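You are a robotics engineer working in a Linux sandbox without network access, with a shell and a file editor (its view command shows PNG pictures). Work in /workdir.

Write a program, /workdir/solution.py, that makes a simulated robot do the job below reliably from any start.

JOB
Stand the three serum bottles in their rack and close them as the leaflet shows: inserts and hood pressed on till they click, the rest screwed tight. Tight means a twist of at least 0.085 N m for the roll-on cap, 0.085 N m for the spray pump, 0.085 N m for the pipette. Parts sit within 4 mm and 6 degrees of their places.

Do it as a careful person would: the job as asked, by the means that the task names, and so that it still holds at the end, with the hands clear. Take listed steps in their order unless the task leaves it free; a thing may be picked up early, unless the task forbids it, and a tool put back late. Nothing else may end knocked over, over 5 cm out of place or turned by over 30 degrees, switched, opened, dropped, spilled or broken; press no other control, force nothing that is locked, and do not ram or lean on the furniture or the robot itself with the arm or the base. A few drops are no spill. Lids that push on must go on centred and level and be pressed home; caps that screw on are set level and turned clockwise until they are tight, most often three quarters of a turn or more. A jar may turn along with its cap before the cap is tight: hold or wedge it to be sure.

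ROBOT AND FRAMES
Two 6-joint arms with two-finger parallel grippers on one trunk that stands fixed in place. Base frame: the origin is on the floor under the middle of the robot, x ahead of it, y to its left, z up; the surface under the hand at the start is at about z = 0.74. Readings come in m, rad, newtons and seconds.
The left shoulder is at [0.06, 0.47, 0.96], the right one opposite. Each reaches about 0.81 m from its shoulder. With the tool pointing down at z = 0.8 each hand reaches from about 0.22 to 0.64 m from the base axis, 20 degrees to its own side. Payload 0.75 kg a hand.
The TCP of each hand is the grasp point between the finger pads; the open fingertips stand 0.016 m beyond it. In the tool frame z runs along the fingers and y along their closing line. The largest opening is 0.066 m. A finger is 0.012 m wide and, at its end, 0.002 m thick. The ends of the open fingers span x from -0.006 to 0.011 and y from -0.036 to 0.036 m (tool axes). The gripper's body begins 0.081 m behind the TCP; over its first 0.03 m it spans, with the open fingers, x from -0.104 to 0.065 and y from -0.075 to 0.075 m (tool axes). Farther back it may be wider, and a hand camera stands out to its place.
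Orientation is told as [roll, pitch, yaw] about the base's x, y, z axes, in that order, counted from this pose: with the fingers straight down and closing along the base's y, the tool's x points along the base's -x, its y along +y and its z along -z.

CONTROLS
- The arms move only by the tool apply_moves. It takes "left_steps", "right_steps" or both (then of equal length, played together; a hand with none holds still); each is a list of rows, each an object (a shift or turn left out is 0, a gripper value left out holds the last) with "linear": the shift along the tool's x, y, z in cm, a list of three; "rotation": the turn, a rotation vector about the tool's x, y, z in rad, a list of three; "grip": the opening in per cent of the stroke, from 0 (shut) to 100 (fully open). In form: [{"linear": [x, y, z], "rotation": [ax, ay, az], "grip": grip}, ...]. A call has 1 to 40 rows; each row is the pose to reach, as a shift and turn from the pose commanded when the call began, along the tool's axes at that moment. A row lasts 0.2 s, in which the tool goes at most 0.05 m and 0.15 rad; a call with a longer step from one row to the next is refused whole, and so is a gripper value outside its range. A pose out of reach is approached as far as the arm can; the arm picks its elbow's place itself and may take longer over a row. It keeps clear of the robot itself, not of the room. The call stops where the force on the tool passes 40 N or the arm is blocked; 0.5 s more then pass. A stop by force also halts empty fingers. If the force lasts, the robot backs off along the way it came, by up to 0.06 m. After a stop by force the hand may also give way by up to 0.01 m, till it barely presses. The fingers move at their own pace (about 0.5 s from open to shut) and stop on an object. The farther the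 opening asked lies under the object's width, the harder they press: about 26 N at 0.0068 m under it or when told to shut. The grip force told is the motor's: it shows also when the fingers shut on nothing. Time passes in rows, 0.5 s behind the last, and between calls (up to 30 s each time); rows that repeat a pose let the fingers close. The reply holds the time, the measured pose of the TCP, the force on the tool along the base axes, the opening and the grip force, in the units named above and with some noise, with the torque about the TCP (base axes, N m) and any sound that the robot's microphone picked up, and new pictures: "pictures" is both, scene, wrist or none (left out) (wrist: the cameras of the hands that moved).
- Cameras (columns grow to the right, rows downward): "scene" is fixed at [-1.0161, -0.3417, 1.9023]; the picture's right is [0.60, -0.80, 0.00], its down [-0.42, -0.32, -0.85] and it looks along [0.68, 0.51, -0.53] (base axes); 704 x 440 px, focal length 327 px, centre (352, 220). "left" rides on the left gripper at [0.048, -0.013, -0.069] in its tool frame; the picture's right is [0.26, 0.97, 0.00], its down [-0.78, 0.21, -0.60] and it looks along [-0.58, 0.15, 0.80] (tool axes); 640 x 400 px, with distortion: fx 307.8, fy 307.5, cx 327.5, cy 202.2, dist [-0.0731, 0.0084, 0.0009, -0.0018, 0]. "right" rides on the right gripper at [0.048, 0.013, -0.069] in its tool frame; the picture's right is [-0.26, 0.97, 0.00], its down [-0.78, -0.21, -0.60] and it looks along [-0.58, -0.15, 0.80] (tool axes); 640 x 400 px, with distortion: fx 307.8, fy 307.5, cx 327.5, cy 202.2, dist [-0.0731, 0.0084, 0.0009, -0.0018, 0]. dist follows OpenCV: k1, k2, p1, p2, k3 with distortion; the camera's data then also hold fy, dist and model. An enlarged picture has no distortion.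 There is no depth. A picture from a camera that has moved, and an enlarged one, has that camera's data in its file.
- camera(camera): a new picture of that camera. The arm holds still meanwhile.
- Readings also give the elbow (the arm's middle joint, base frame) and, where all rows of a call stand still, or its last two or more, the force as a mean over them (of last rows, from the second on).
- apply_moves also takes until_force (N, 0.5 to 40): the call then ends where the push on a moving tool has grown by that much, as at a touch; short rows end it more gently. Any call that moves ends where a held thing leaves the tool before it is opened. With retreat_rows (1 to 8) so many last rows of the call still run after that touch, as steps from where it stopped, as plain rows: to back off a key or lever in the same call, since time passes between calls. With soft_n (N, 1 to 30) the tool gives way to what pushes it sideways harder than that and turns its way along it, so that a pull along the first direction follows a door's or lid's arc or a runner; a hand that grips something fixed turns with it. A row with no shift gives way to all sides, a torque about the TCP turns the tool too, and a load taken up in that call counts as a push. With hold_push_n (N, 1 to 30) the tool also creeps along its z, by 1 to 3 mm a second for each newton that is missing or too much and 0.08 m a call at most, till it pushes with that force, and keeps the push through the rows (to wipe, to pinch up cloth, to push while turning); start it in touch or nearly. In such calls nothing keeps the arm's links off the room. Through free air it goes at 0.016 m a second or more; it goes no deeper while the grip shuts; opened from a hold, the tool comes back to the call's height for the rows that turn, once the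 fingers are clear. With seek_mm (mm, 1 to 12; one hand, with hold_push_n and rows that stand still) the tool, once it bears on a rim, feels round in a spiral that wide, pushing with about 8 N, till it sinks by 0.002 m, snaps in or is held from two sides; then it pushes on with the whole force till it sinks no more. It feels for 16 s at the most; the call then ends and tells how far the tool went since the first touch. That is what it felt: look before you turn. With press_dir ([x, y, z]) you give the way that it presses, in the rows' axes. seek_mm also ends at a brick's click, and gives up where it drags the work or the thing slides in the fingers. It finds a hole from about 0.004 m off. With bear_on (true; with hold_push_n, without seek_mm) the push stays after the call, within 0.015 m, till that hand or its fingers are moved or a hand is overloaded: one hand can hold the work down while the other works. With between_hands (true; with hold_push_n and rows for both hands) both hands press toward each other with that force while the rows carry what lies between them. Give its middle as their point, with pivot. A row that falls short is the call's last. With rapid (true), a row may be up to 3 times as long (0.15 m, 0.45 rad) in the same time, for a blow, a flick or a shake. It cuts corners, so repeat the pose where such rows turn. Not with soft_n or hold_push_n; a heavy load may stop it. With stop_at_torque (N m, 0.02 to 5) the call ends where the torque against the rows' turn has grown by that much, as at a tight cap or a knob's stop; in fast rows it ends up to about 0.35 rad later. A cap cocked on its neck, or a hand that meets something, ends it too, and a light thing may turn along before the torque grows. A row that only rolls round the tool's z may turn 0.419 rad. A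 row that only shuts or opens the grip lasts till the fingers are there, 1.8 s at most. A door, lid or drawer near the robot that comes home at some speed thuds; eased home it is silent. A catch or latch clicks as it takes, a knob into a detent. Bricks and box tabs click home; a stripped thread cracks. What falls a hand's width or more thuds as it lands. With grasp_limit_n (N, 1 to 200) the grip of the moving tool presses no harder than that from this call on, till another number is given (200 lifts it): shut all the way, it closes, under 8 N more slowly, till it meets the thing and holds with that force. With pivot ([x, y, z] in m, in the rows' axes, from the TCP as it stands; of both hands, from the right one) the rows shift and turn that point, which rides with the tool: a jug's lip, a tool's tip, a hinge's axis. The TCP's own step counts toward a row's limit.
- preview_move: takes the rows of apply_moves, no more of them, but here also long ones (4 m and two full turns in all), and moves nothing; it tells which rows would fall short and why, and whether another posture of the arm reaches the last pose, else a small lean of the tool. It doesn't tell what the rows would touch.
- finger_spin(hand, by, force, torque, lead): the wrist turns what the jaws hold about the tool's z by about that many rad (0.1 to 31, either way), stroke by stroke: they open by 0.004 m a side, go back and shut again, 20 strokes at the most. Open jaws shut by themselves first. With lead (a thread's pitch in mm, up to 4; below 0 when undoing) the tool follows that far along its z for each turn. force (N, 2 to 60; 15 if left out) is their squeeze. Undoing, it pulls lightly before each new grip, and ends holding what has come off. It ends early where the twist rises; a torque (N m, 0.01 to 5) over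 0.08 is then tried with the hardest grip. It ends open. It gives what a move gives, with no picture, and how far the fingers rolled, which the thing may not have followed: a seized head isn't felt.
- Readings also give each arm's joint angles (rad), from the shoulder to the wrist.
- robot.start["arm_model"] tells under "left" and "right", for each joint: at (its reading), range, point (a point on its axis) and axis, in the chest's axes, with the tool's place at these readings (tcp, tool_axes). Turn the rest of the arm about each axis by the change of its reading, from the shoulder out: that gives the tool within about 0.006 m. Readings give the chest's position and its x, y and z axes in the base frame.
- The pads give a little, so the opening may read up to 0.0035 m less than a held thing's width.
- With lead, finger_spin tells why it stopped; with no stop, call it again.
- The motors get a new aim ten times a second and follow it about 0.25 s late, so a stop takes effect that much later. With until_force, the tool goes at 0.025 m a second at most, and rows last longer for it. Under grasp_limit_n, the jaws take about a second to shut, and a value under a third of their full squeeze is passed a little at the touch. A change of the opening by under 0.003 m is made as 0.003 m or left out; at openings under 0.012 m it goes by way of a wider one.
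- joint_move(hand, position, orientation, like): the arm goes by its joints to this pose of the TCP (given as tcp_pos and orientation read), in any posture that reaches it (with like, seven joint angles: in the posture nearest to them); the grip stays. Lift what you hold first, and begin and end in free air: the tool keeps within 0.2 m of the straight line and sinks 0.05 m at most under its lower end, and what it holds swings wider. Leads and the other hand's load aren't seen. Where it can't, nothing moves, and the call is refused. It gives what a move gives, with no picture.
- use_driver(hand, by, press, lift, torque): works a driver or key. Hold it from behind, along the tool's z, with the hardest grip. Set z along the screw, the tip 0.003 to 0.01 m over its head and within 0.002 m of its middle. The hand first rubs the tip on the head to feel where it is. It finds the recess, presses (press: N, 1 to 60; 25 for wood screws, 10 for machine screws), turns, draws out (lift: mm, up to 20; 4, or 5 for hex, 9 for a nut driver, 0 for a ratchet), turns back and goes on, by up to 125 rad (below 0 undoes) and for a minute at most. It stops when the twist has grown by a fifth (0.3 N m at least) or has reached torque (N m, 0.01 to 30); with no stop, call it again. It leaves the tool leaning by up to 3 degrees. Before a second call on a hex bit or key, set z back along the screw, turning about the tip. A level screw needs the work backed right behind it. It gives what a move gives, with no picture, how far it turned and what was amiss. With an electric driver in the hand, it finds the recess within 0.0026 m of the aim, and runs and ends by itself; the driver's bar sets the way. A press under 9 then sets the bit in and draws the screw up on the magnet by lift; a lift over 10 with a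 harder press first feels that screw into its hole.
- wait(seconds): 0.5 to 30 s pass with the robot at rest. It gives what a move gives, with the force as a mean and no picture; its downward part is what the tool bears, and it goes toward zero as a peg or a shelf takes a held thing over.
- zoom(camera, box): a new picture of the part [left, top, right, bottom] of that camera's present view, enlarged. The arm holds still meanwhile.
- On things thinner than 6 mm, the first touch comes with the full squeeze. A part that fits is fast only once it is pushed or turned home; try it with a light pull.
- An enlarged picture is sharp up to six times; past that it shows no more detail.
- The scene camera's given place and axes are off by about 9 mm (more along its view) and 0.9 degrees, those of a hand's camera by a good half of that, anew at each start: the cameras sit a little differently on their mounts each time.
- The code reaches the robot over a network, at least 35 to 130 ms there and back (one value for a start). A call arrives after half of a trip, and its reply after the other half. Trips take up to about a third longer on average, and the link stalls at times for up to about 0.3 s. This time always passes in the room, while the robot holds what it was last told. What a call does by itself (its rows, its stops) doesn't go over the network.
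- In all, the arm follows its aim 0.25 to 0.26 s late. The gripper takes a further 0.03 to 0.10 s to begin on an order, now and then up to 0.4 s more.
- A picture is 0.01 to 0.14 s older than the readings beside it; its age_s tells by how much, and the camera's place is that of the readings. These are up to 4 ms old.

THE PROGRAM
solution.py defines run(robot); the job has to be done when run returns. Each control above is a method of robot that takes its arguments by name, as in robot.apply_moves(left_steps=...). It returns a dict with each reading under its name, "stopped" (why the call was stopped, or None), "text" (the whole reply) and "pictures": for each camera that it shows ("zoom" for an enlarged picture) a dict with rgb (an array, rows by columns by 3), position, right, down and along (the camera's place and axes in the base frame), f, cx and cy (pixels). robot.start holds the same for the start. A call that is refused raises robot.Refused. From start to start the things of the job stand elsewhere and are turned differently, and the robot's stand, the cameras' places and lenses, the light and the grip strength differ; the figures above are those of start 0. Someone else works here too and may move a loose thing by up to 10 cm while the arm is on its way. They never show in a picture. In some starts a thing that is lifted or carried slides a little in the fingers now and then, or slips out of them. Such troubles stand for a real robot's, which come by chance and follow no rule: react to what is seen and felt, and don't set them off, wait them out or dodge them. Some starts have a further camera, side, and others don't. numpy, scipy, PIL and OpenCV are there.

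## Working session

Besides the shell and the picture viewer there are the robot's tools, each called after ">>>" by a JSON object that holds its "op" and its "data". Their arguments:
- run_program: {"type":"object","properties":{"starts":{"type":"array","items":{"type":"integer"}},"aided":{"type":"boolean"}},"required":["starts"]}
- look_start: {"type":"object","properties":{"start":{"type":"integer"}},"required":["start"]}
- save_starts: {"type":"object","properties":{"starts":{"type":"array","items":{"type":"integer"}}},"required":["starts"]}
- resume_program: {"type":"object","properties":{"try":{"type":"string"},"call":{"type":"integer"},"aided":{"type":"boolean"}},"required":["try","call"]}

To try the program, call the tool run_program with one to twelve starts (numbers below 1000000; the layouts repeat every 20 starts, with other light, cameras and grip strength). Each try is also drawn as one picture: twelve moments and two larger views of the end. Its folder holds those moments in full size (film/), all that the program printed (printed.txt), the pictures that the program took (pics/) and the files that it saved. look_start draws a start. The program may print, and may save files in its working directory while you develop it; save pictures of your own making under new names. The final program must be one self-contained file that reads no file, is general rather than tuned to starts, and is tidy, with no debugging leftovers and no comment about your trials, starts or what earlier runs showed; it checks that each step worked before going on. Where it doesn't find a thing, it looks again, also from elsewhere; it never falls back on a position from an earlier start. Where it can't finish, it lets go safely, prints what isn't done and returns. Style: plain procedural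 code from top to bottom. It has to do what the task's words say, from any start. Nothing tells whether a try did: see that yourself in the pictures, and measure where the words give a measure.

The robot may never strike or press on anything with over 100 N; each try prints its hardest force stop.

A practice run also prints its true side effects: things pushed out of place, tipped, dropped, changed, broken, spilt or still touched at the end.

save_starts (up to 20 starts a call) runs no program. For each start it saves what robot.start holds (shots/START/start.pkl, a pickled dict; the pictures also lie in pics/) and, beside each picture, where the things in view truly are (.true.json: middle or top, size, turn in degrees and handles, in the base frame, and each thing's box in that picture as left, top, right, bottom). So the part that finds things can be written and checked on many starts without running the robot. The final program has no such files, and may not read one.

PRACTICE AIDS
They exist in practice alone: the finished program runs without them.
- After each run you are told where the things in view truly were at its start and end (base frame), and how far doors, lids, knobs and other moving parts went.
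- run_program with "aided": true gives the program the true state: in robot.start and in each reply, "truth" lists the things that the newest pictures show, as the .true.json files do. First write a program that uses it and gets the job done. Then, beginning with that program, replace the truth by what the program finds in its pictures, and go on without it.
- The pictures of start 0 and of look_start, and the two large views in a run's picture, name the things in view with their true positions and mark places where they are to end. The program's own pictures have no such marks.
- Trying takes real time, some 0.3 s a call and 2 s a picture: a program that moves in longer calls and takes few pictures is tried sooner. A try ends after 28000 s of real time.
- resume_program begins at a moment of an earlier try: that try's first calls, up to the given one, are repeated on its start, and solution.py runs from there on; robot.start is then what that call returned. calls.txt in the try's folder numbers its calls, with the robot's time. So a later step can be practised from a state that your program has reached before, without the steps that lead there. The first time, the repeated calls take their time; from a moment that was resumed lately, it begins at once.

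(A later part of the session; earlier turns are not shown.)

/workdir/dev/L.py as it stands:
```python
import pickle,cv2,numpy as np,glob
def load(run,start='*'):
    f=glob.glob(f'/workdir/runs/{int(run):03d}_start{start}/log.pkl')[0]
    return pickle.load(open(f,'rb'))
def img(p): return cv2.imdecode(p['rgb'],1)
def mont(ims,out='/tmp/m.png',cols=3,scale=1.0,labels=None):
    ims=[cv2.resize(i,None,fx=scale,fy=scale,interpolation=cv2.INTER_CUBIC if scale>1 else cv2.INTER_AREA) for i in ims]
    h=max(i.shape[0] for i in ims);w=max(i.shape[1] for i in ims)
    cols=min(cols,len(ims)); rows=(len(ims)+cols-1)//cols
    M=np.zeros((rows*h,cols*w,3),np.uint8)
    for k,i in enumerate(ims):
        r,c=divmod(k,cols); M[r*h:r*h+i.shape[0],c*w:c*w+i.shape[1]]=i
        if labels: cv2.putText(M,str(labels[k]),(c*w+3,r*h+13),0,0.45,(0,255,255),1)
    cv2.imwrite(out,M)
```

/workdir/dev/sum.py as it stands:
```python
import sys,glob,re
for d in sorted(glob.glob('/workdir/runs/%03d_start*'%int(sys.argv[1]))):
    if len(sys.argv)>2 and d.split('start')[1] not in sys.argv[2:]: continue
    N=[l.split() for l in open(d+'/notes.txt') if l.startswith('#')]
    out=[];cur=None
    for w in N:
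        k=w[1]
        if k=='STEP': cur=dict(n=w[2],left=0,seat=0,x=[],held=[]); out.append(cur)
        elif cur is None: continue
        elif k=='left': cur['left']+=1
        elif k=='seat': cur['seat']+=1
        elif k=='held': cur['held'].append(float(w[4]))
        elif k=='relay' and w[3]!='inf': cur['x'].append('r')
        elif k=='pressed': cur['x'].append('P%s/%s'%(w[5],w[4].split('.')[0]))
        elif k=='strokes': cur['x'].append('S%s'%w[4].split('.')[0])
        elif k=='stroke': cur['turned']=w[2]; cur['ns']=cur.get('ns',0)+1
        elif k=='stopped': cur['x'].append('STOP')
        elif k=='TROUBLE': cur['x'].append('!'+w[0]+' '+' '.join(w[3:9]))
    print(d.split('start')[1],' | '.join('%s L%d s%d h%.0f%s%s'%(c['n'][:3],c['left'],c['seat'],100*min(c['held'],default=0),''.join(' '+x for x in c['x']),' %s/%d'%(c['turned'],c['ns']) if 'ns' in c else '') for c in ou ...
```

>>> {"op": "run_program", "data": {"starts": [104,108,109,110,111,112,113,114,115,116,117,118]}}

```text
start 104: the program ran to its end; ended at 2411 s after 1234 calls; force stops 0; side effects: none; picture: runs/039_start104/film.png
truly, at the start (base frame, m): bottle rack middle [0.438, -0.201, 0.757], turned 103.0 degrees; lemon serum bottle middle [0.401, 0.107, 0.776], turned -173.0 degrees; rose serum bottle middle [0.582, -0.175, 0.776], turned -65.0 degrees; turmeric serum bottle middle [0.321, -0.072, 0.776], turned -49.0 degrees; roll-on cap middle [0.487, -0.062, 0.753], turned 114.0 degrees; spray pump middle [0.571, -0.268, 0.753], turned -55.0 degrees; pump hood middle [0.577, 0.002, 0.753], turned -47.0 degrees; neck wiper middle [0.312, -0.182, 0.746], turned 7.0 degrees; pipette middle [0.522, -0.445, 0.753], turned 87.0 degrees; honey pot middle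 [0.35, 0.165, 0.766], turned -90.0 degrees; flour pot middle [0.44, 0.165, 0.763], turned -90.0 degrees; pipette block middle [0.46, -0.34, 0.766], turned -90.0 degrees; cork stopper middle [0.525, 0.165, 0.75], turned -90.0 degrees; juice beaker middle [0.35, 0.245, 0.765], turned -90.0 degrees; strainer middle [0.45, 0.245, 0.75], turned -90.0 degrees; reamer cone middle [0.55, 0.245, 0.764], turned -90.0 degrees
truly, at the end (base frame, m): bottle rack middle [0.438, -0.201, 0.757], turned 103.0 degrees; lemon serum bottle middle [0.451, -0.259, 0.788], turned -80.0 degrees; rose serum bottle middle [0.438, -0.201, 0.788], turned -78.0 degrees; turmeric serum bottle middle [0.425, -0.142, 0.788], turned 10.0 degrees; roll-on cap middle [0.451, -0.259, 0.827], turned 93.0 degrees; spray pump middle [0.438, -0.201, 0.807], turned 168.0 degrees; pump hood middle [0.438, -0.201, 0.841], turned -80.0 degrees; neck wiper middle [0.425, -0.142, 0.822], turned 7.0 degrees; pipette middle [0.425, -0.142, 0.811], turned 144.0 degrees; stirring spoon middle [0.331, 0.54, 0.761], turned -90.0 degrees; pipette block middle [0.46, -0.34, 0.766], turned -90.0 degrees; spoon rest middle [0.33, 0.545, 0.747], turned -90.0 degrees; mask board middle [0.475, 0.45, 0.76], turned -90.0 degrees; juice beaker middle [0.35, 0.245, 0.765], turned -90.0 degrees; strainer middle [0.45, 0.245, 0.75], turned -90.0 degrees; honey pot middle [0.35, 0.165, 0.766], turned -90.0 degrees
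The roller is no longer where it was.
All three bottles stand closed in the rack.

start 108: the program ran to its end; ended at 1976 s after 1096 calls; force stops 0; side effects: none; picture: runs/039_start108/film.png
truly, at the start (base frame, m): bottle rack middle [0.479, -0.215, 0.757], turned 39.0 degrees; lemon serum bottle middle [0.324, -0.143, 0.776], turned 97.0 degrees; rose serum bottle middle [0.524, 0.051, 0.776], turned 164.0 degrees; turmeric serum bottle middle [0.555, -0.067, 0.776], turned 2.0 degrees; roller ball middle [0.348, -0.354, 0.749], turned 16.0 degrees; roll-on cap middle [0.42, 0.064, 0.753], turned 132.0 degrees; spray pump middle [0.296, -0.228, 0.753], turned 61.0 degrees; pump hood middle [0.507, -0.047, 0.753], turned -94.0 degrees; pipette middle [0.424, -0.062, 0.753], turned -141.0 degrees; stirring spoon middle [0.331, 0.54, 0.761], turned -90.0 degrees; spoon rest middle [0.33, 0.545, 0.747], turned -90.0 degrees; paste bowl middle [0.445, 0.69, 0.764], turned -90.0 degrees; mask board middle [0.475, 0.45, 0.76], turned -90.0 degrees; round brush middle [0.575, 0.663, 0.81], turned -90.0 degrees; tool block middle [0.575, 0.695, 0.76], turned -90.0 degrees; pipette block middle [0.46, -0.34, 0.766], turned -90.0 degrees
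truly, at the end (base frame, m): bottle rack middle [0.479, -0.215, 0.757], turned 39.0 degrees; lemon serum bottle middle [0.432, -0.252, 0.788], turned 126.0 degrees; rose serum bottle middle [0.479, -0.215, 0.788], turned 127.0 degrees; turmeric serum bottle middle [0.526, -0.178, 0.788], turned 36.0 degrees; roll-on cap middle [0.432, -0.252, 0.827], turned 127.0 degrees; spray pump middle [0.479, -0.215, 0.807], turned -36.0 degrees; pump hood middle [0.479, -0.215, 0.842], turned -100.0 degrees; pipette middle [0.526, -0.178, 0.811], turned 132.0 degrees; pipette block middle [0.46, -0.34, 0.766], turned -90.0 degrees; mask board middle [0.475, 0.45, 0.76], turned -90.0 degrees; juice beaker middle [0.35, 0.245, 0.765], turned -90.0 degrees; strainer middle [0.45, 0.245, 0.75], turned -90.0 degrees; honey pot middle [0.35, 0.165, 0.766], turned -90.0 degrees; paste bowl middle [0.445, 0.69, 0.764], turned -90.0 degrees; reamer cone middle [0.55, 0.245, 0.764], turned -90.0 degrees; flour pot middle [0.44, 0.165, 0.763], turned -90.0 degrees
The roller is no longer where it was.
All three bottles stand closed in the rack.

start 109: the program ran to its end; ended at 2092 s after 1125 calls; force stops 0; side effects: none; picture: runs/039_start109/film.png
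truly, at the start (base frame, m): bottle rack middle [0.494, -0.145, 0.757], turned 75.0 degrees; lemon serum bottle middle [0.372, -0.001, 0.776], turned -40.0 degrees; rose serum bottle middle [0.321, 0.101, 0.776], turned -102.0 degrees; turmeric serum bottle middle [0.329, -0.079, 0.776], turned 9.0 degrees; roll-on cap middle [0.599, -0.011, 0.753], turned -50.0 degrees; spray pump middle [0.61, -0.331, 0.753], turned 88.0 degrees; neck wiper middle [0.309, 0.02, 0.746], turned -2.0 degrees; pipette middle [0.38, -0.165, 0.753], turned -101.0 degrees; honey pot middle [0.35, 0.165, 0.766], turned -90.0 degrees; pipette block middle [0.46, -0.34, 0.766], turned -90.0 degrees; flour pot middle [0.44, 0.165, 0.763], turned -90.0 degrees; juice beaker middle [0.35, 0.245, 0.765], turned -90.0 degrees; cork stopper middle [0.525, 0.165, 0.75], turned -90.0 degrees; strainer middle [0.45, 0.245, 0.75], turned -90.0 degrees; reamer cone middle [0.55, 0.245, 0.764], turned -90.0 degrees; cut lemon middle [0.325, 0.35, 0.757], turned -90.0 degrees
truly, at the end (base frame, m): bottle rack middle [0.494, -0.145, 0.757], turned 74.0 degrees; lemon serum bottle middle [0.478, -0.202, 0.788], turned -18.0 degrees; rose serum bottle middle [0.495, -0.144, 0.788], turned -107.0 degrees; turmeric serum bottle middle [0.51, -0.087, 0.788], turned -18.0 degrees; roll-on cap middle [0.478, -0.202, 0.827], turned -59.0 degrees; spray pump middle [0.495, -0.144, 0.807], turned 158.0 degrees; pump hood middle [0.495, -0.144, 0.841], turned -121.0 degrees; pipette middle [0.51, -0.087, 0.811], turned 146.0 degrees; pipette block middle [0.46, -0.34, 0.766], turned -90.0 degrees; mask board middle [0.475, 0.45, 0.76], turned -90.0 degrees; juice beaker middle [0.35, 0.245, 0.765],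 turned -90.0 degrees; round brush middle [0.575, 0.663, 0.81], turned -90.0 degrees; flour pot middle [0.44, 0.165, 0.763], turned -90.0 degrees
All three bottles stand closed in the rack.

start 110: the program ran to its end; ended at 2254 s after 1228 calls; force stops 0; side effects: none; picture: runs/039_start110/film.png
truly, at the start (base frame, m): bottle rack middle [0.46, -0.244, 0.757], turned -106.0 degrees; lemon serum bottle middle [0.479, -0.077, 0.776], turned -152.0 degrees; rose serum bottle middle [0.447, -0.014, 0.776], turned 94.0 degrees; turmeric serum bottle middle [0.578, -0.121, 0.776], turned 16.0 degrees; roller ball middle [0.455, 0.042, 0.749], turned -1.0 degrees; roll-on cap middle [0.593, -0.186, 0.753], turned 122.0 degrees; spray pump middle [0.325, -0.293, 0.753], turned 133.0 degrees; pump hood middle [0.289, -0.177, 0.753], turned -58.0 degrees; neck wiper middle [0.385, -0.096, 0.746], turned 149.0 degrees; pipette middle [0.315, -0.393, 0.753], turned 13.0 degrees; honey pot middle [0.35, 0.115, 0.766], turned -90.0 degrees; flour pot middle [0.44, 0.115, 0.763], turned -90.0 degrees; juice beaker middle [0.35, 0.195, 0.765], turned -90.0 degrees; pipette block middle [0.46, -0.39, 0.766], turned -90.0 degrees; cork stopper middle [0.525, 0.115, 0.75], turned -90.0 degrees; strainer middle [0.45, 0.195, 0.75], turned -90.0 degrees
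truly, at the end (base frame, m): bottle rack middle [0.46, -0.244, 0.757], turned -106.0 degrees; lemon serum bottle middle [0.477, -0.187, 0.788], turned -109.0 degrees; rose serum bottle middle [0.461, -0.244, 0.788], turned 73.0 degrees; turmeric serum bottle middle [0.444, -0.302, 0.788], turned 71.0 degrees; roller ball middle [0.477, -0.187, 0.828], turned 115.0 degrees; roll-on cap middle [0.477, -0.187, 0.827], turned 121.0 degrees; spray pump middle [0.461, -0.244, 0.807], turned -17.0 degrees; pump hood middle [0.461, -0.244, 0.842], turned -84.0 degrees; pipette middle [0.444, -0.302, 0.811], turned 12.0 degrees; stirring spoon middle [0.331, 0.49, 0.761], turned -90.0 degrees; spoon rest middle [0.33, 0.495, 0.747], turned -90.0 degrees; pipette block middle [0.46, -0.39, 0.766], turned -90.0 degrees; cut lemon middle [0.325, 0.3, 0.757], turned -90.0 degrees; mask board middle [0.475, 0.4, 0.76], turned -90.0 degrees; paste bowl middle [0.445, 0.64, 0.764], turned -90.0 degrees; juice beaker middle [0.35, 0.195, 0.765], turned -90.0 degrees
The turmeric has slid too far in the fingers.
All three bottles stand closed in the rack.

start 111: the program ran to its end; ended at 2093 s after 1182 calls; force stops 0; side effects: none; picture: runs/039_start111/film.png
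truly, at the start (base frame, m): bottle rack middle [0.487, -0.223, 0.757], turned -90.0 degrees; lemon serum bottle middle [0.311, -0.248, 0.776], turned -148.0 degrees; rose serum bottle middle [0.466, -0.03, 0.776], turned 88.0 degrees; turmeric serum bottle middle [0.322, -0.124, 0.776], turned 174.0 degrees; roller ball middle [0.399, -0.026, 0.749], turned -15.0 degrees; roll-on cap middle [0.574, -0.383, 0.753], turned -55.0 degrees; spray pump middle [0.584, -0.139, 0.753], turned 53.0 degrees; pump hood middle [0.352, -0.372, 0.753], turned -31.0 degrees; neck wiper middle [0.37, -0.243, 0.746], turned -146.0 degrees; pipette middle [0.591, -0.275, 0.753], turned -94.0 degrees; honey pot middle [0.35, 0.065, 0.766], turned -90.0 degrees; flour pot middle [0.44, 0.065, 0.763], turned -90.0 degrees; juice beaker middle [0.35, 0.145, 0.765], turned -90.0 degrees; strainer middle [0.45, 0.145, 0.75], turned -90.0 degrees; cork stopper middle [0.525, 0.065, 0.75], turned -90.0 degrees; reamer cone middle [0.55, 0.145, 0.764], turned -90.0 degrees
truly, at the end (base frame, m): bottle rack middle [0.487, -0.223, 0.757], turned -90.0 degrees; lemon serum bottle middle [0.487, -0.163, 0.788], turned -93.0 degrees; rose serum bottle middle [0.487, -0.223, 0.788], turned -1.0 degrees; turmeric serum bottle middle [0.487, -0.283, 0.788], turned 178.0 degrees; roller ball middle [0.487, -0.163, 0.828], turned 93.0 degrees; roll-on cap middle [0.487, -0.163, 0.827], turned 119.0 degrees; spray pump middle [0.487, -0.223, 0.807], turned -59.0 degrees; pump hood middle [0.487, -0.223, 0.842], turned -18.0 degrees; neck wiper middle [0.487, -0.283, 0.822], turned -148.0 degrees; pipette middle [0.487, -0.283, 0.811], turned -38.0 degrees; spoon rest middle [0.33, 0.445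, 0.747], turned -90.0 degrees; pipette block middle [0.46, -0.44, 0.766], turned -90.0 degrees; mask board middle [0.475, 0.35, 0.76], turned -90.0 degrees; cut lemon middle [0.325, 0.25, 0.757], turned -90.0 degrees; paste bowl middle [0.445, 0.59, 0.764], turned -90.0 degrees; juice beaker middle [0.35, 0.145, 0.765], turned -90.0 degrees
All three bottles stand closed in the rack.

start 112: the program ran to its end; ended at 2184 s after 1206 calls; force stops 0; side effects: none; picture: runs/039_start112/film.png
truly, at the start (base frame, m): bottle rack middle [0.566, -0.173, 0.757], turned 82.0 degrees; lemon serum bottle middle [0.422, 0.101, 0.776], turned 71.0 degrees; rose serum bottle middle [0.464, -0.031, 0.776], turned 75.0 degrees; turmeric serum bottle middle [0.324, -0.013, 0.776], turned -37.0 degrees; roll-on cap middle [0.545, 0.001, 0.753], turned -139.0 degrees; spray pump middle [0.407, -0.13, 0.753], turned 27.0 degrees; pump hood middle [0.474, 0.056, 0.753], turned 152.0 degrees; pipette middle [0.403, -0.04, 0.753], turned -65.0 degrees; pipette block middle [0.46, -0.34, 0.766], turned -90.0 degrees; honey pot middle [0.35, 0.165, 0.766], turned -90.0 degrees; flour pot middle [0.44, 0.165, 0.763], turned -90.0 degrees; cork stopper middle [0.525, 0.165, 0.75], turned -90.0 degrees; juice beaker middle [0.35, 0.245, 0.765], turned -90.0 degrees; strainer middle [0.45, 0.245, 0.75], turned -90.0 degrees; cut lemon middle [0.325, 0.35, 0.757], turned -90.0 degrees; serum leaflet middle [0.773, -0.138, 0.873], turned -85.0 degrees
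truly, at the end (base frame, m): bottle rack middle [0.566, -0.173, 0.757], turned 83.0 degrees; lemon serum bottle middle [0.558, -0.232, 0.788], turned 170.0 degrees; rose serum bottle middle [0.566, -0.173, 0.788], turned -8.0 degrees; turmeric serum bottle middle [0.574, -0.113, 0.788], turned -8.0 degrees; roll-on cap middle [0.558, -0.232, 0.827], turned -77.0 degrees; pump hood middle [0.566, -0.173, 0.841], turned 137.0 degrees; pipette middle [0.574, -0.113, 0.811], turned 165.0 degrees; cut lemon middle [0.325, 0.35, 0.757], turned -90.0 degrees; spoon rest middle [0.33, 0.545, 0.747], turned -90.0 degrees; pipette block middle [0.46, -0.34, 0.766], turned -90.0 degrees; mask board middle [0.475, 0.45, 0.76], turned -90.0 degrees; juice beaker middle [0.35, 0.245, 0.765], turned -90.0 degrees; strainer middle [0.45, 0.245, 0.75], turned -90.0 degrees; honey pot middle [0.35, 0.165, 0.766], turned -90.0 degrees; paste bowl middle [0.445, 0.69, 0.764], turned -90.0 degrees; reamer cone middle [0.55, 0.245, 0.764], turned -90.0 degrees
All three bottles stand closed in the rack.

start 113: the program ran to its end; ended at 1978 s after 1087 calls; force stops 0; side effects: none; picture: runs/039_start113/film.png
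truly, at the start (base frame, m): bottle rack middle [0.47, -0.17, 0.757], turned -90.0 degrees; lemon serum bottle middle [0.346, -0.404, 0.776], turned 173.0 degrees; rose serum bottle middle [0.55, -0.019, 0.776], turned -32.0 degrees; turmeric serum bottle middle [0.367, -0.184, 0.776], turned -89.0 degrees; roller ball middle [0.337, 0.02, 0.749], turned 174.0 degrees; spray pump middle [0.377, -0.277, 0.753], turned 2.0 degrees; pump hood middle [0.565, -0.309, 0.753], turned 110.0 degrees; pipette middle [0.291, -0.26, 0.753], turned -72.0 degrees; honey pot middle [0.35, 0.165, 0.766], turned -90.0 degrees; flour pot middle [0.44, 0.165, 0.763], turned -90.0 degrees; juice beaker middle [0.35, 0.245, 0.765], turned -90.0 degrees; strainer middle [0.45, 0.245, 0.75], turned -90.0 degrees; cork stopper middle [0.525, 0.165, 0.75], turned -90.0 degrees; pipette block middle [0.46, -0.34, 0.766], turned -90.0 degrees; reamer cone middle [0.55, 0.245, 0.764], turned -90.0 degrees; cut lemon middle [0.325, 0.351, 0.757], turned -90.0 degrees
truly, at the end (base frame, m): bottle rack middle [0.47, -0.17, 0.757], turned -90.0 degrees; lemon serum bottle middle [0.47, -0.11, 0.788], turned -92.0 degrees; rose serum bottle middle [0.47, -0.17, 0.788], turned -92.0 degrees; turmeric serum bottle middle [0.47, -0.23, 0.788], turned -3.0 degrees; roller ball middle [0.47, -0.11, 0.828], turned 153.0 degrees; roll-on cap middle [0.47, -0.11, 0.827], turned 135.0 degrees; spray pump middle [0.47, -0.17, 0.807], turned -100.0 degrees; pump hood middle [0.47, -0.17, 0.841], turned -70.0 degrees; neck wiper middle [0.47, -0.23, 0.822], turned 126.0 degrees; pipette middle [0.47, -0.23, 0.811], turned -36.0 degrees; stirring spoon middle [0.33, 0.54, 0.761], turned -90.0 degrees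; pipette block middle [0.46, -0.34, 0.766], turned -90.0 degrees; mask board middle [0.475, 0.45, 0.76], turned -90.0 degrees; juice beaker middle [0.35, 0.245, 0.765], turned -90.0 degrees; strainer middle [0.45, 0.245, 0.75], turned -90.0 degrees; honey pot middle [0.35, 0.165, 0.766], turned -90.0 degrees
All three bottles stand closed in the rack.

start 114: the program ran to its end; ended at 3138 s after 1645 calls; force stops 0; side effects: none; picture: runs/039_start114/film.png
truly, at the start (base frame, m): bottle rack middle [0.623, -0.153, 0.757], turned 116.0 degrees; lemon serum bottle middle [0.647, -0.016, 0.776], turned -96.0 degrees; rose serum bottle middle [0.46, 0.086, 0.776], turned -35.0 degrees; turmeric serum bottle middle [0.616, 0.083, 0.776], turned -51.0 degrees; roller ball middle [0.415, 0.029, 0.749], turned -115.0 degrees; roll-on cap middle [0.486, 0.029, 0.753], turned 163.0 degrees; spray pump middle [0.461, -0.251, 0.753], turned 153.0 degrees; pump hood middle [0.647, -0.392, 0.753], turned 20.0 degrees; neck wiper middle [0.474, -0.106, 0.746], turned 4.0 degrees; pipette middle [0.405, -0.034, 0.753], turned 2.0 degrees; honey pot middle [0.45, 0.165, 0.766], turned -90.0 degrees; juice beaker middle [0.45, 0.245, 0.765], turned -90.0 degrees; flour pot middle [0.54, 0.165, 0.763], turned -90.0 degrees; pipette block middle [0.56, -0.34, 0.766], turned -90.0 degrees; strainer middle [0.55, 0.245, 0.75], turned -90.0 degrees; cork stopper middle [0.625, 0.165, 0.75], turned -90.0 degrees
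truly, at the end (base frame, m): bottle rack middle [0.621, -0.153, 0.757], turned 117.0 degrees; lemon serum bottle middle [0.648, -0.207, 0.788], turned -66.0 degrees; rose serum bottle middle [0.621, -0.154, 0.788], turned -65.0 degrees; turmeric serum bottle middle [0.594, -0.1, 0.788], turned -66.0 degrees; roll-on cap middle [0.648, -0.207, 0.827], turned 170.0 degrees; spray pump middle [0.621, -0.154, 0.807], turned -162.0 degrees; pump hood middle [0.621, -0.154, 0.841], turned -25.0 degrees; neck wiper middle [0.594, -0.1, 0.822], turned -46.0 degrees; pipette middle [0.594, -0.1, 0.811], turned -176.0 degrees; stirring spoon middle [0.43, 0.54, 0.761], turned -90.0 degrees; cut lemon middle [0.425, 0.351, 0.757], turned -90.0 degrees; spoon rest middle [0.43, 0.545, 0.747], turned -90.0 degrees; pipette block middle [0.56, -0.34, 0.766], turned -90.0 degrees; mask board middle [0.575, 0.45, 0.76], turned -90.0 degrees; honey pot middle [0.45, 0.165, 0.766], turned -90.0 degrees
The wiper is no longer where it was.
All three bottles stand closed in the rack.

start 115: the program ran to its end; ended at 2125 s after 1185 calls; force stops 0; side effects: none; picture: runs/039_start115/film.png
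truly, at the start (base frame, m): bottle rack middle [0.483, -0.123, 0.757], turned -85.0 degrees; lemon serum bottle middle [0.402, 0.033, 0.776], turned 77.0 degrees; rose serum bottle middle [0.35, -0.248, 0.776], turned 102.0 degrees; turmeric serum bottle middle [0.518, 0.048, 0.776], turned 39.0 degrees; roller ball middle [0.297, 0.001, 0.749], turned -121.0 degrees; roll-on cap middle [0.53, -0.275, 0.753], turned -117.0 degrees; spray pump middle [0.368, -0.13, 0.753], turned 58.0 degrees; pipette middle [0.326, -0.385, 0.753], turned 8.0 degrees; honey pot middle [0.35, 0.165, 0.766], turned -90.0 degrees; pipette block middle [0.46, -0.34, 0.766], turned -90.0 degrees; flour pot middle [0.44, 0.165, 0.763], turned -90.0 degrees; juice beaker middle [0.35, 0.245, 0.765], turned -90.0 degrees; cork stopper middle [0.525, 0.165, 0.75], turned -90.0 degrees; strainer middle [0.45, 0.245, 0.75], turned -90.0 degrees; reamer cone middle [0.55, 0.245, 0.764], turned -90.0 degrees; cut lemon middle [0.325, 0.35, 0.757], turned -90.0 degrees
truly, at the end (base frame, m): bottle rack middle [0.483, -0.122, 0.757], turned -85.0 degrees; lemon serum bottle middle [0.478, -0.063, 0.788], turned 93.0 degrees; rose serum bottle middle [0.483, -0.122, 0.788], turned 94.0 degrees; turmeric serum bottle middle [0.489, -0.182, 0.788], turned 92.0 degrees; roll-on cap middle [0.478, -0.063, 0.827], turned 143.0 degrees; spray pump middle [0.483, -0.122, 0.807], turned -62.0 degrees; pump hood middle [0.483, -0.122, 0.841], turned 84.0 degrees; neck wiper middle [0.489, -0.182, 0.822], turned 26.0 degrees; pipette middle [0.489, -0.182, 0.811], turned -94.0 degrees; pipette block middle [0.46, -0.34, 0.766], turned -90.0 degrees; mask board middle [0.475, 0.45, 0.76], turned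 -90.0 degrees; juice beaker middle [0.35, 0.245, 0.765], turned -90.0 degrees; strainer middle [0.45, 0.245, 0.75], turned -90.0 degrees; honey pot middle [0.35, 0.165, 0.766], turned -90.0 degrees; reamer cone middle [0.55, 0.245, 0.764], turned -90.0 degrees; paste bowl middle [0.445, 0.69, 0.764], turned -90.0 degrees
All three bottles stand closed in the rack.

start 116: the program ran to its end; ended at 2104 s after 1257 calls; force stops 0; side effects: none; picture: runs/039_start116/film.png
truly, at the start (base frame, m): bottle rack middle [0.471, -0.193, 0.757], turned -92.0 degrees; lemon serum bottle middle [0.321, -0.041, 0.776], turned -89.0 degrees; rose serum bottle middle [0.46, 0.046, 0.776], turned 27.0 degrees; turmeric serum bottle middle [0.564, -0.036, 0.776], turned -17.0 degrees; roller ball middle [0.591, -0.21, 0.749], turned -44.0 degrees; roll-on cap middle [0.395, -0.113, 0.753], turned -26.0 degrees; spray pump middle [0.32, -0.242, 0.753], turned -41.0 degrees; pump hood middle [0.599, -0.148, 0.753], turned -92.0 degrees; neck wiper middle [0.41, -0.035, 0.746], turned 128.0 degrees; pipette middle [0.449, -0.45, 0.753], turned 122.0 degrees; honey pot middle [0.35, 0.165, 0.766], turned -90.0 degrees; pipette block middle [0.46, -0.34, 0.766], turned -90.0 degrees; flour pot middle [0.44, 0.165, 0.763], turned -90.0 degrees; juice beaker middle [0.35, 0.245, 0.765], turned -90.0 degrees; strainer middle [0.45, 0.245, 0.75], turned -90.0 degrees; cork stopper middle [0.525, 0.165, 0.75], turned -90.0 degrees
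truly, at the end (base frame, m): bottle rack middle [0.471, -0.193, 0.757], turned -92.0 degrees; lemon serum bottle middle [0.473, -0.133, 0.788], turned -95.0 degrees; rose serum bottle middle [0.471, -0.193, 0.788], turned -3.0 degrees; turmeric serum bottle middle [0.469, -0.253, 0.788], turned 86.0 degrees; roll-on cap middle [0.473, -0.133, 0.827], turned -18.0 degrees; spray pump middle [0.471, -0.193, 0.807], turned -68.0 degrees; pump hood middle [0.471, -0.193, 0.841], turned -78.0 degrees; pipette middle [0.469, -0.253, 0.811], turned -11.0 degrees; stirring spoon middle [0.331, 0.54, 0.761], turned -90.0 degrees; cut lemon middle [0.325, 0.35, 0.757], turned -90.0 degrees; spoon rest middle [0.33, 0.545, 0.747], turned -90.0 degrees; pipette block middle [0.46, -0.34, 0.766], turned -90.0 degrees; mask board middle [0.475, 0.45, 0.76], turned -90.0 degrees; juice beaker middle [0.35, 0.245, 0.765], turned -90.0 degrees; strainer middle [0.45, 0.245, 0.75], turned -90.0 degrees; honey pot middle [0.35, 0.165, 0.766], turned -90.0 degrees
The cap has slid too far in the fingers.
All three bottles stand closed in the rack.

start 117: the program ran to its end; ended at 2365 s after 1256 calls; force stops 0; side effects: none; picture: runs/039_start117/film.png
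truly, at the start (base frame, m): bottle rack middle [0.498, -0.195, 0.757], turned -180.0 degrees; lemon serum bottle middle [0.536, -0.1, 0.776], turned 70.0 degrees; rose serum bottle middle [0.434, -0.078, 0.776], turned 113.0 degrees; turmeric serum bottle middle [0.315, -0.174, 0.776], turned -17.0 degrees; roller ball middle [0.313, -0.098, 0.749], turned -145.0 degrees; roll-on cap middle [0.427, -0.45, 0.753], turned 115.0 degrees; spray pump middle [0.34, -0.239, 0.753], turned 169.0 degrees; pump hood middle [0.439, 0.013, 0.753], turned -54.0 degrees; neck wiper middle [0.291, 0.05, 0.746], turned -169.0 degrees; pipette middle [0.516, -0.015, 0.753], turned 93.0 degrees; honey pot middle [0.35, 0.165, 0.766], turned -90.0 degrees; pipette block middle [0.46, -0.34, 0.766], turned -90.0 degrees; flour pot middle [0.44, 0.165, 0.763], turned -90.0 degrees; juice beaker middle [0.35, 0.245, 0.765], turned -90.0 degrees; strainer middle [0.45, 0.245, 0.75], turned -90.0 degrees; cork stopper middle [0.525, 0.165, 0.75], turned -90.0 degrees
truly, at the end (base frame, m): bottle rack middle [0.498, -0.195, 0.757], turned 180.0 degrees; lemon serum bottle middle [0.558, -0.195, 0.788], turned -3.0 degrees; rose serum bottle middle [0.499, -0.195, 0.788], turned 89.0 degrees; turmeric serum bottle middle [0.438, -0.195, 0.788], turned -93.0 degrees; roll-on cap middle [0.558, -0.195, 0.827], turned 122.0 degrees; spray pump middle [0.499, -0.195, 0.807], turned 120.0 degrees; pump hood middle [0.499, -0.195, 0.842], turned -69.0 degrees; pipette middle [0.438, -0.195, 0.811], turned 110.0 degrees; cut lemon middle [0.325, 0.35, 0.757], turned -90.0 degrees; pipette block middle [0.46, -0.34, 0.766], turned -90.0 degrees; spoon rest middle [0.33, 0.545, 0.747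], turned -90.0 degrees; mask board middle [0.475, 0.45, 0.76], turned -90.0 degrees; juice beaker middle [0.35, 0.245, 0.765], turned -90.0 degrees; strainer middle [0.45, 0.245, 0.75], turned -90.0 degrees; honey pot middle [0.35, 0.165, 0.766], turned -90.0 degrees; flour pot middle [0.44, 0.165, 0.763], turned -90.0 degrees
The wiper is no longer where it was.
All three bottles stand closed in the rack.

start 118: the program ran to its end; ended at 2662 s after 1350 calls; force stops 0; side effects: none; picture: runs/039_start118/film.png
truly, at the start (base frame, m): bottle rack middle [0.468, 0.055, 0.757], turned 178.0 degrees; lemon serum bottle middle [0.308, -0.312, 0.776], turned -6.0 degrees; rose serum bottle middle [0.382, -0.136, 0.776], turned 46.0 degrees; turmeric serum bottle middle [0.36, -0.031, 0.776], turned 40.0 degrees; roll-on cap middle [0.466, -0.166, 0.753], turned 160.0 degrees; spray pump middle [0.302, -0.202, 0.753], turned 137.0 degrees; pump hood middle [0.452, -0.103, 0.753], turned -47.0 degrees; neck wiper middle [0.395, -0.263, 0.746], turned -124.0 degrees; pipette middle [0.516, -0.244, 0.753], turned 29.0 degrees; honey pot middle [0.3, 0.165, 0.766], turned -90.0 degrees; flour pot middle [0.39, 0.165, 0.763], turned -90.0 degrees; juice beaker middle [0.3, 0.245, 0.765], turned -90.0 degrees; cork stopper middle [0.475, 0.165, 0.75], turned -90.0 degrees; strainer middle [0.4, 0.245, 0.75], turned -90.0 degrees; reamer cone middle [0.5, 0.245, 0.764], turned -90.0 degrees; cut lemon middle [0.275, 0.35, 0.757], turned -90.0 degrees
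truly, at the end (base frame, m): bottle rack middle [0.468, 0.055, 0.757], turned 178.0 degrees; lemon serum bottle middle [0.528, 0.053, 0.788], turned 176.0 degrees; rose serum bottle middle [0.468, 0.055, 0.788], turned -3.0 degrees; turmeric serum bottle middle [0.408, 0.057, 0.788], turned 85.0 degrees; roll-on cap middle [0.528, 0.053, 0.827], turned 21.0 degrees; spray pump middle [0.468, 0.055, 0.807], turned -97.0 degrees; pump hood middle [0.468, 0.055, 0.841], turned 12.0 degrees; pipette middle [0.408, 0.057, 0.811], turned -158.0 degrees; stirring spoon middle [0.281, 0.54, 0.761], turned -90.0 degrees; pipette block middle [0.41, -0.34, 0.766], turned -90.0 degrees; cut lemon middle [0.275, 0.35, 0.757], turned -90.0 degrees; mask board middle [0.425, 0.45, 0.76], turned -90.0 degrees; spoon rest middle [0.28, 0.545, 0.747], turned -90.0 degrees; juice beaker middle [0.3, 0.245, 0.765], turned -90.0 degrees; strainer middle [0.4, 0.245, 0.75], turned -90.0 degrees; reamer cone middle [0.5, 0.245, 0.764], turned -90.0 degrees
The cap has slipped out of the fingers.
All three bottles stand closed in the rack.
```

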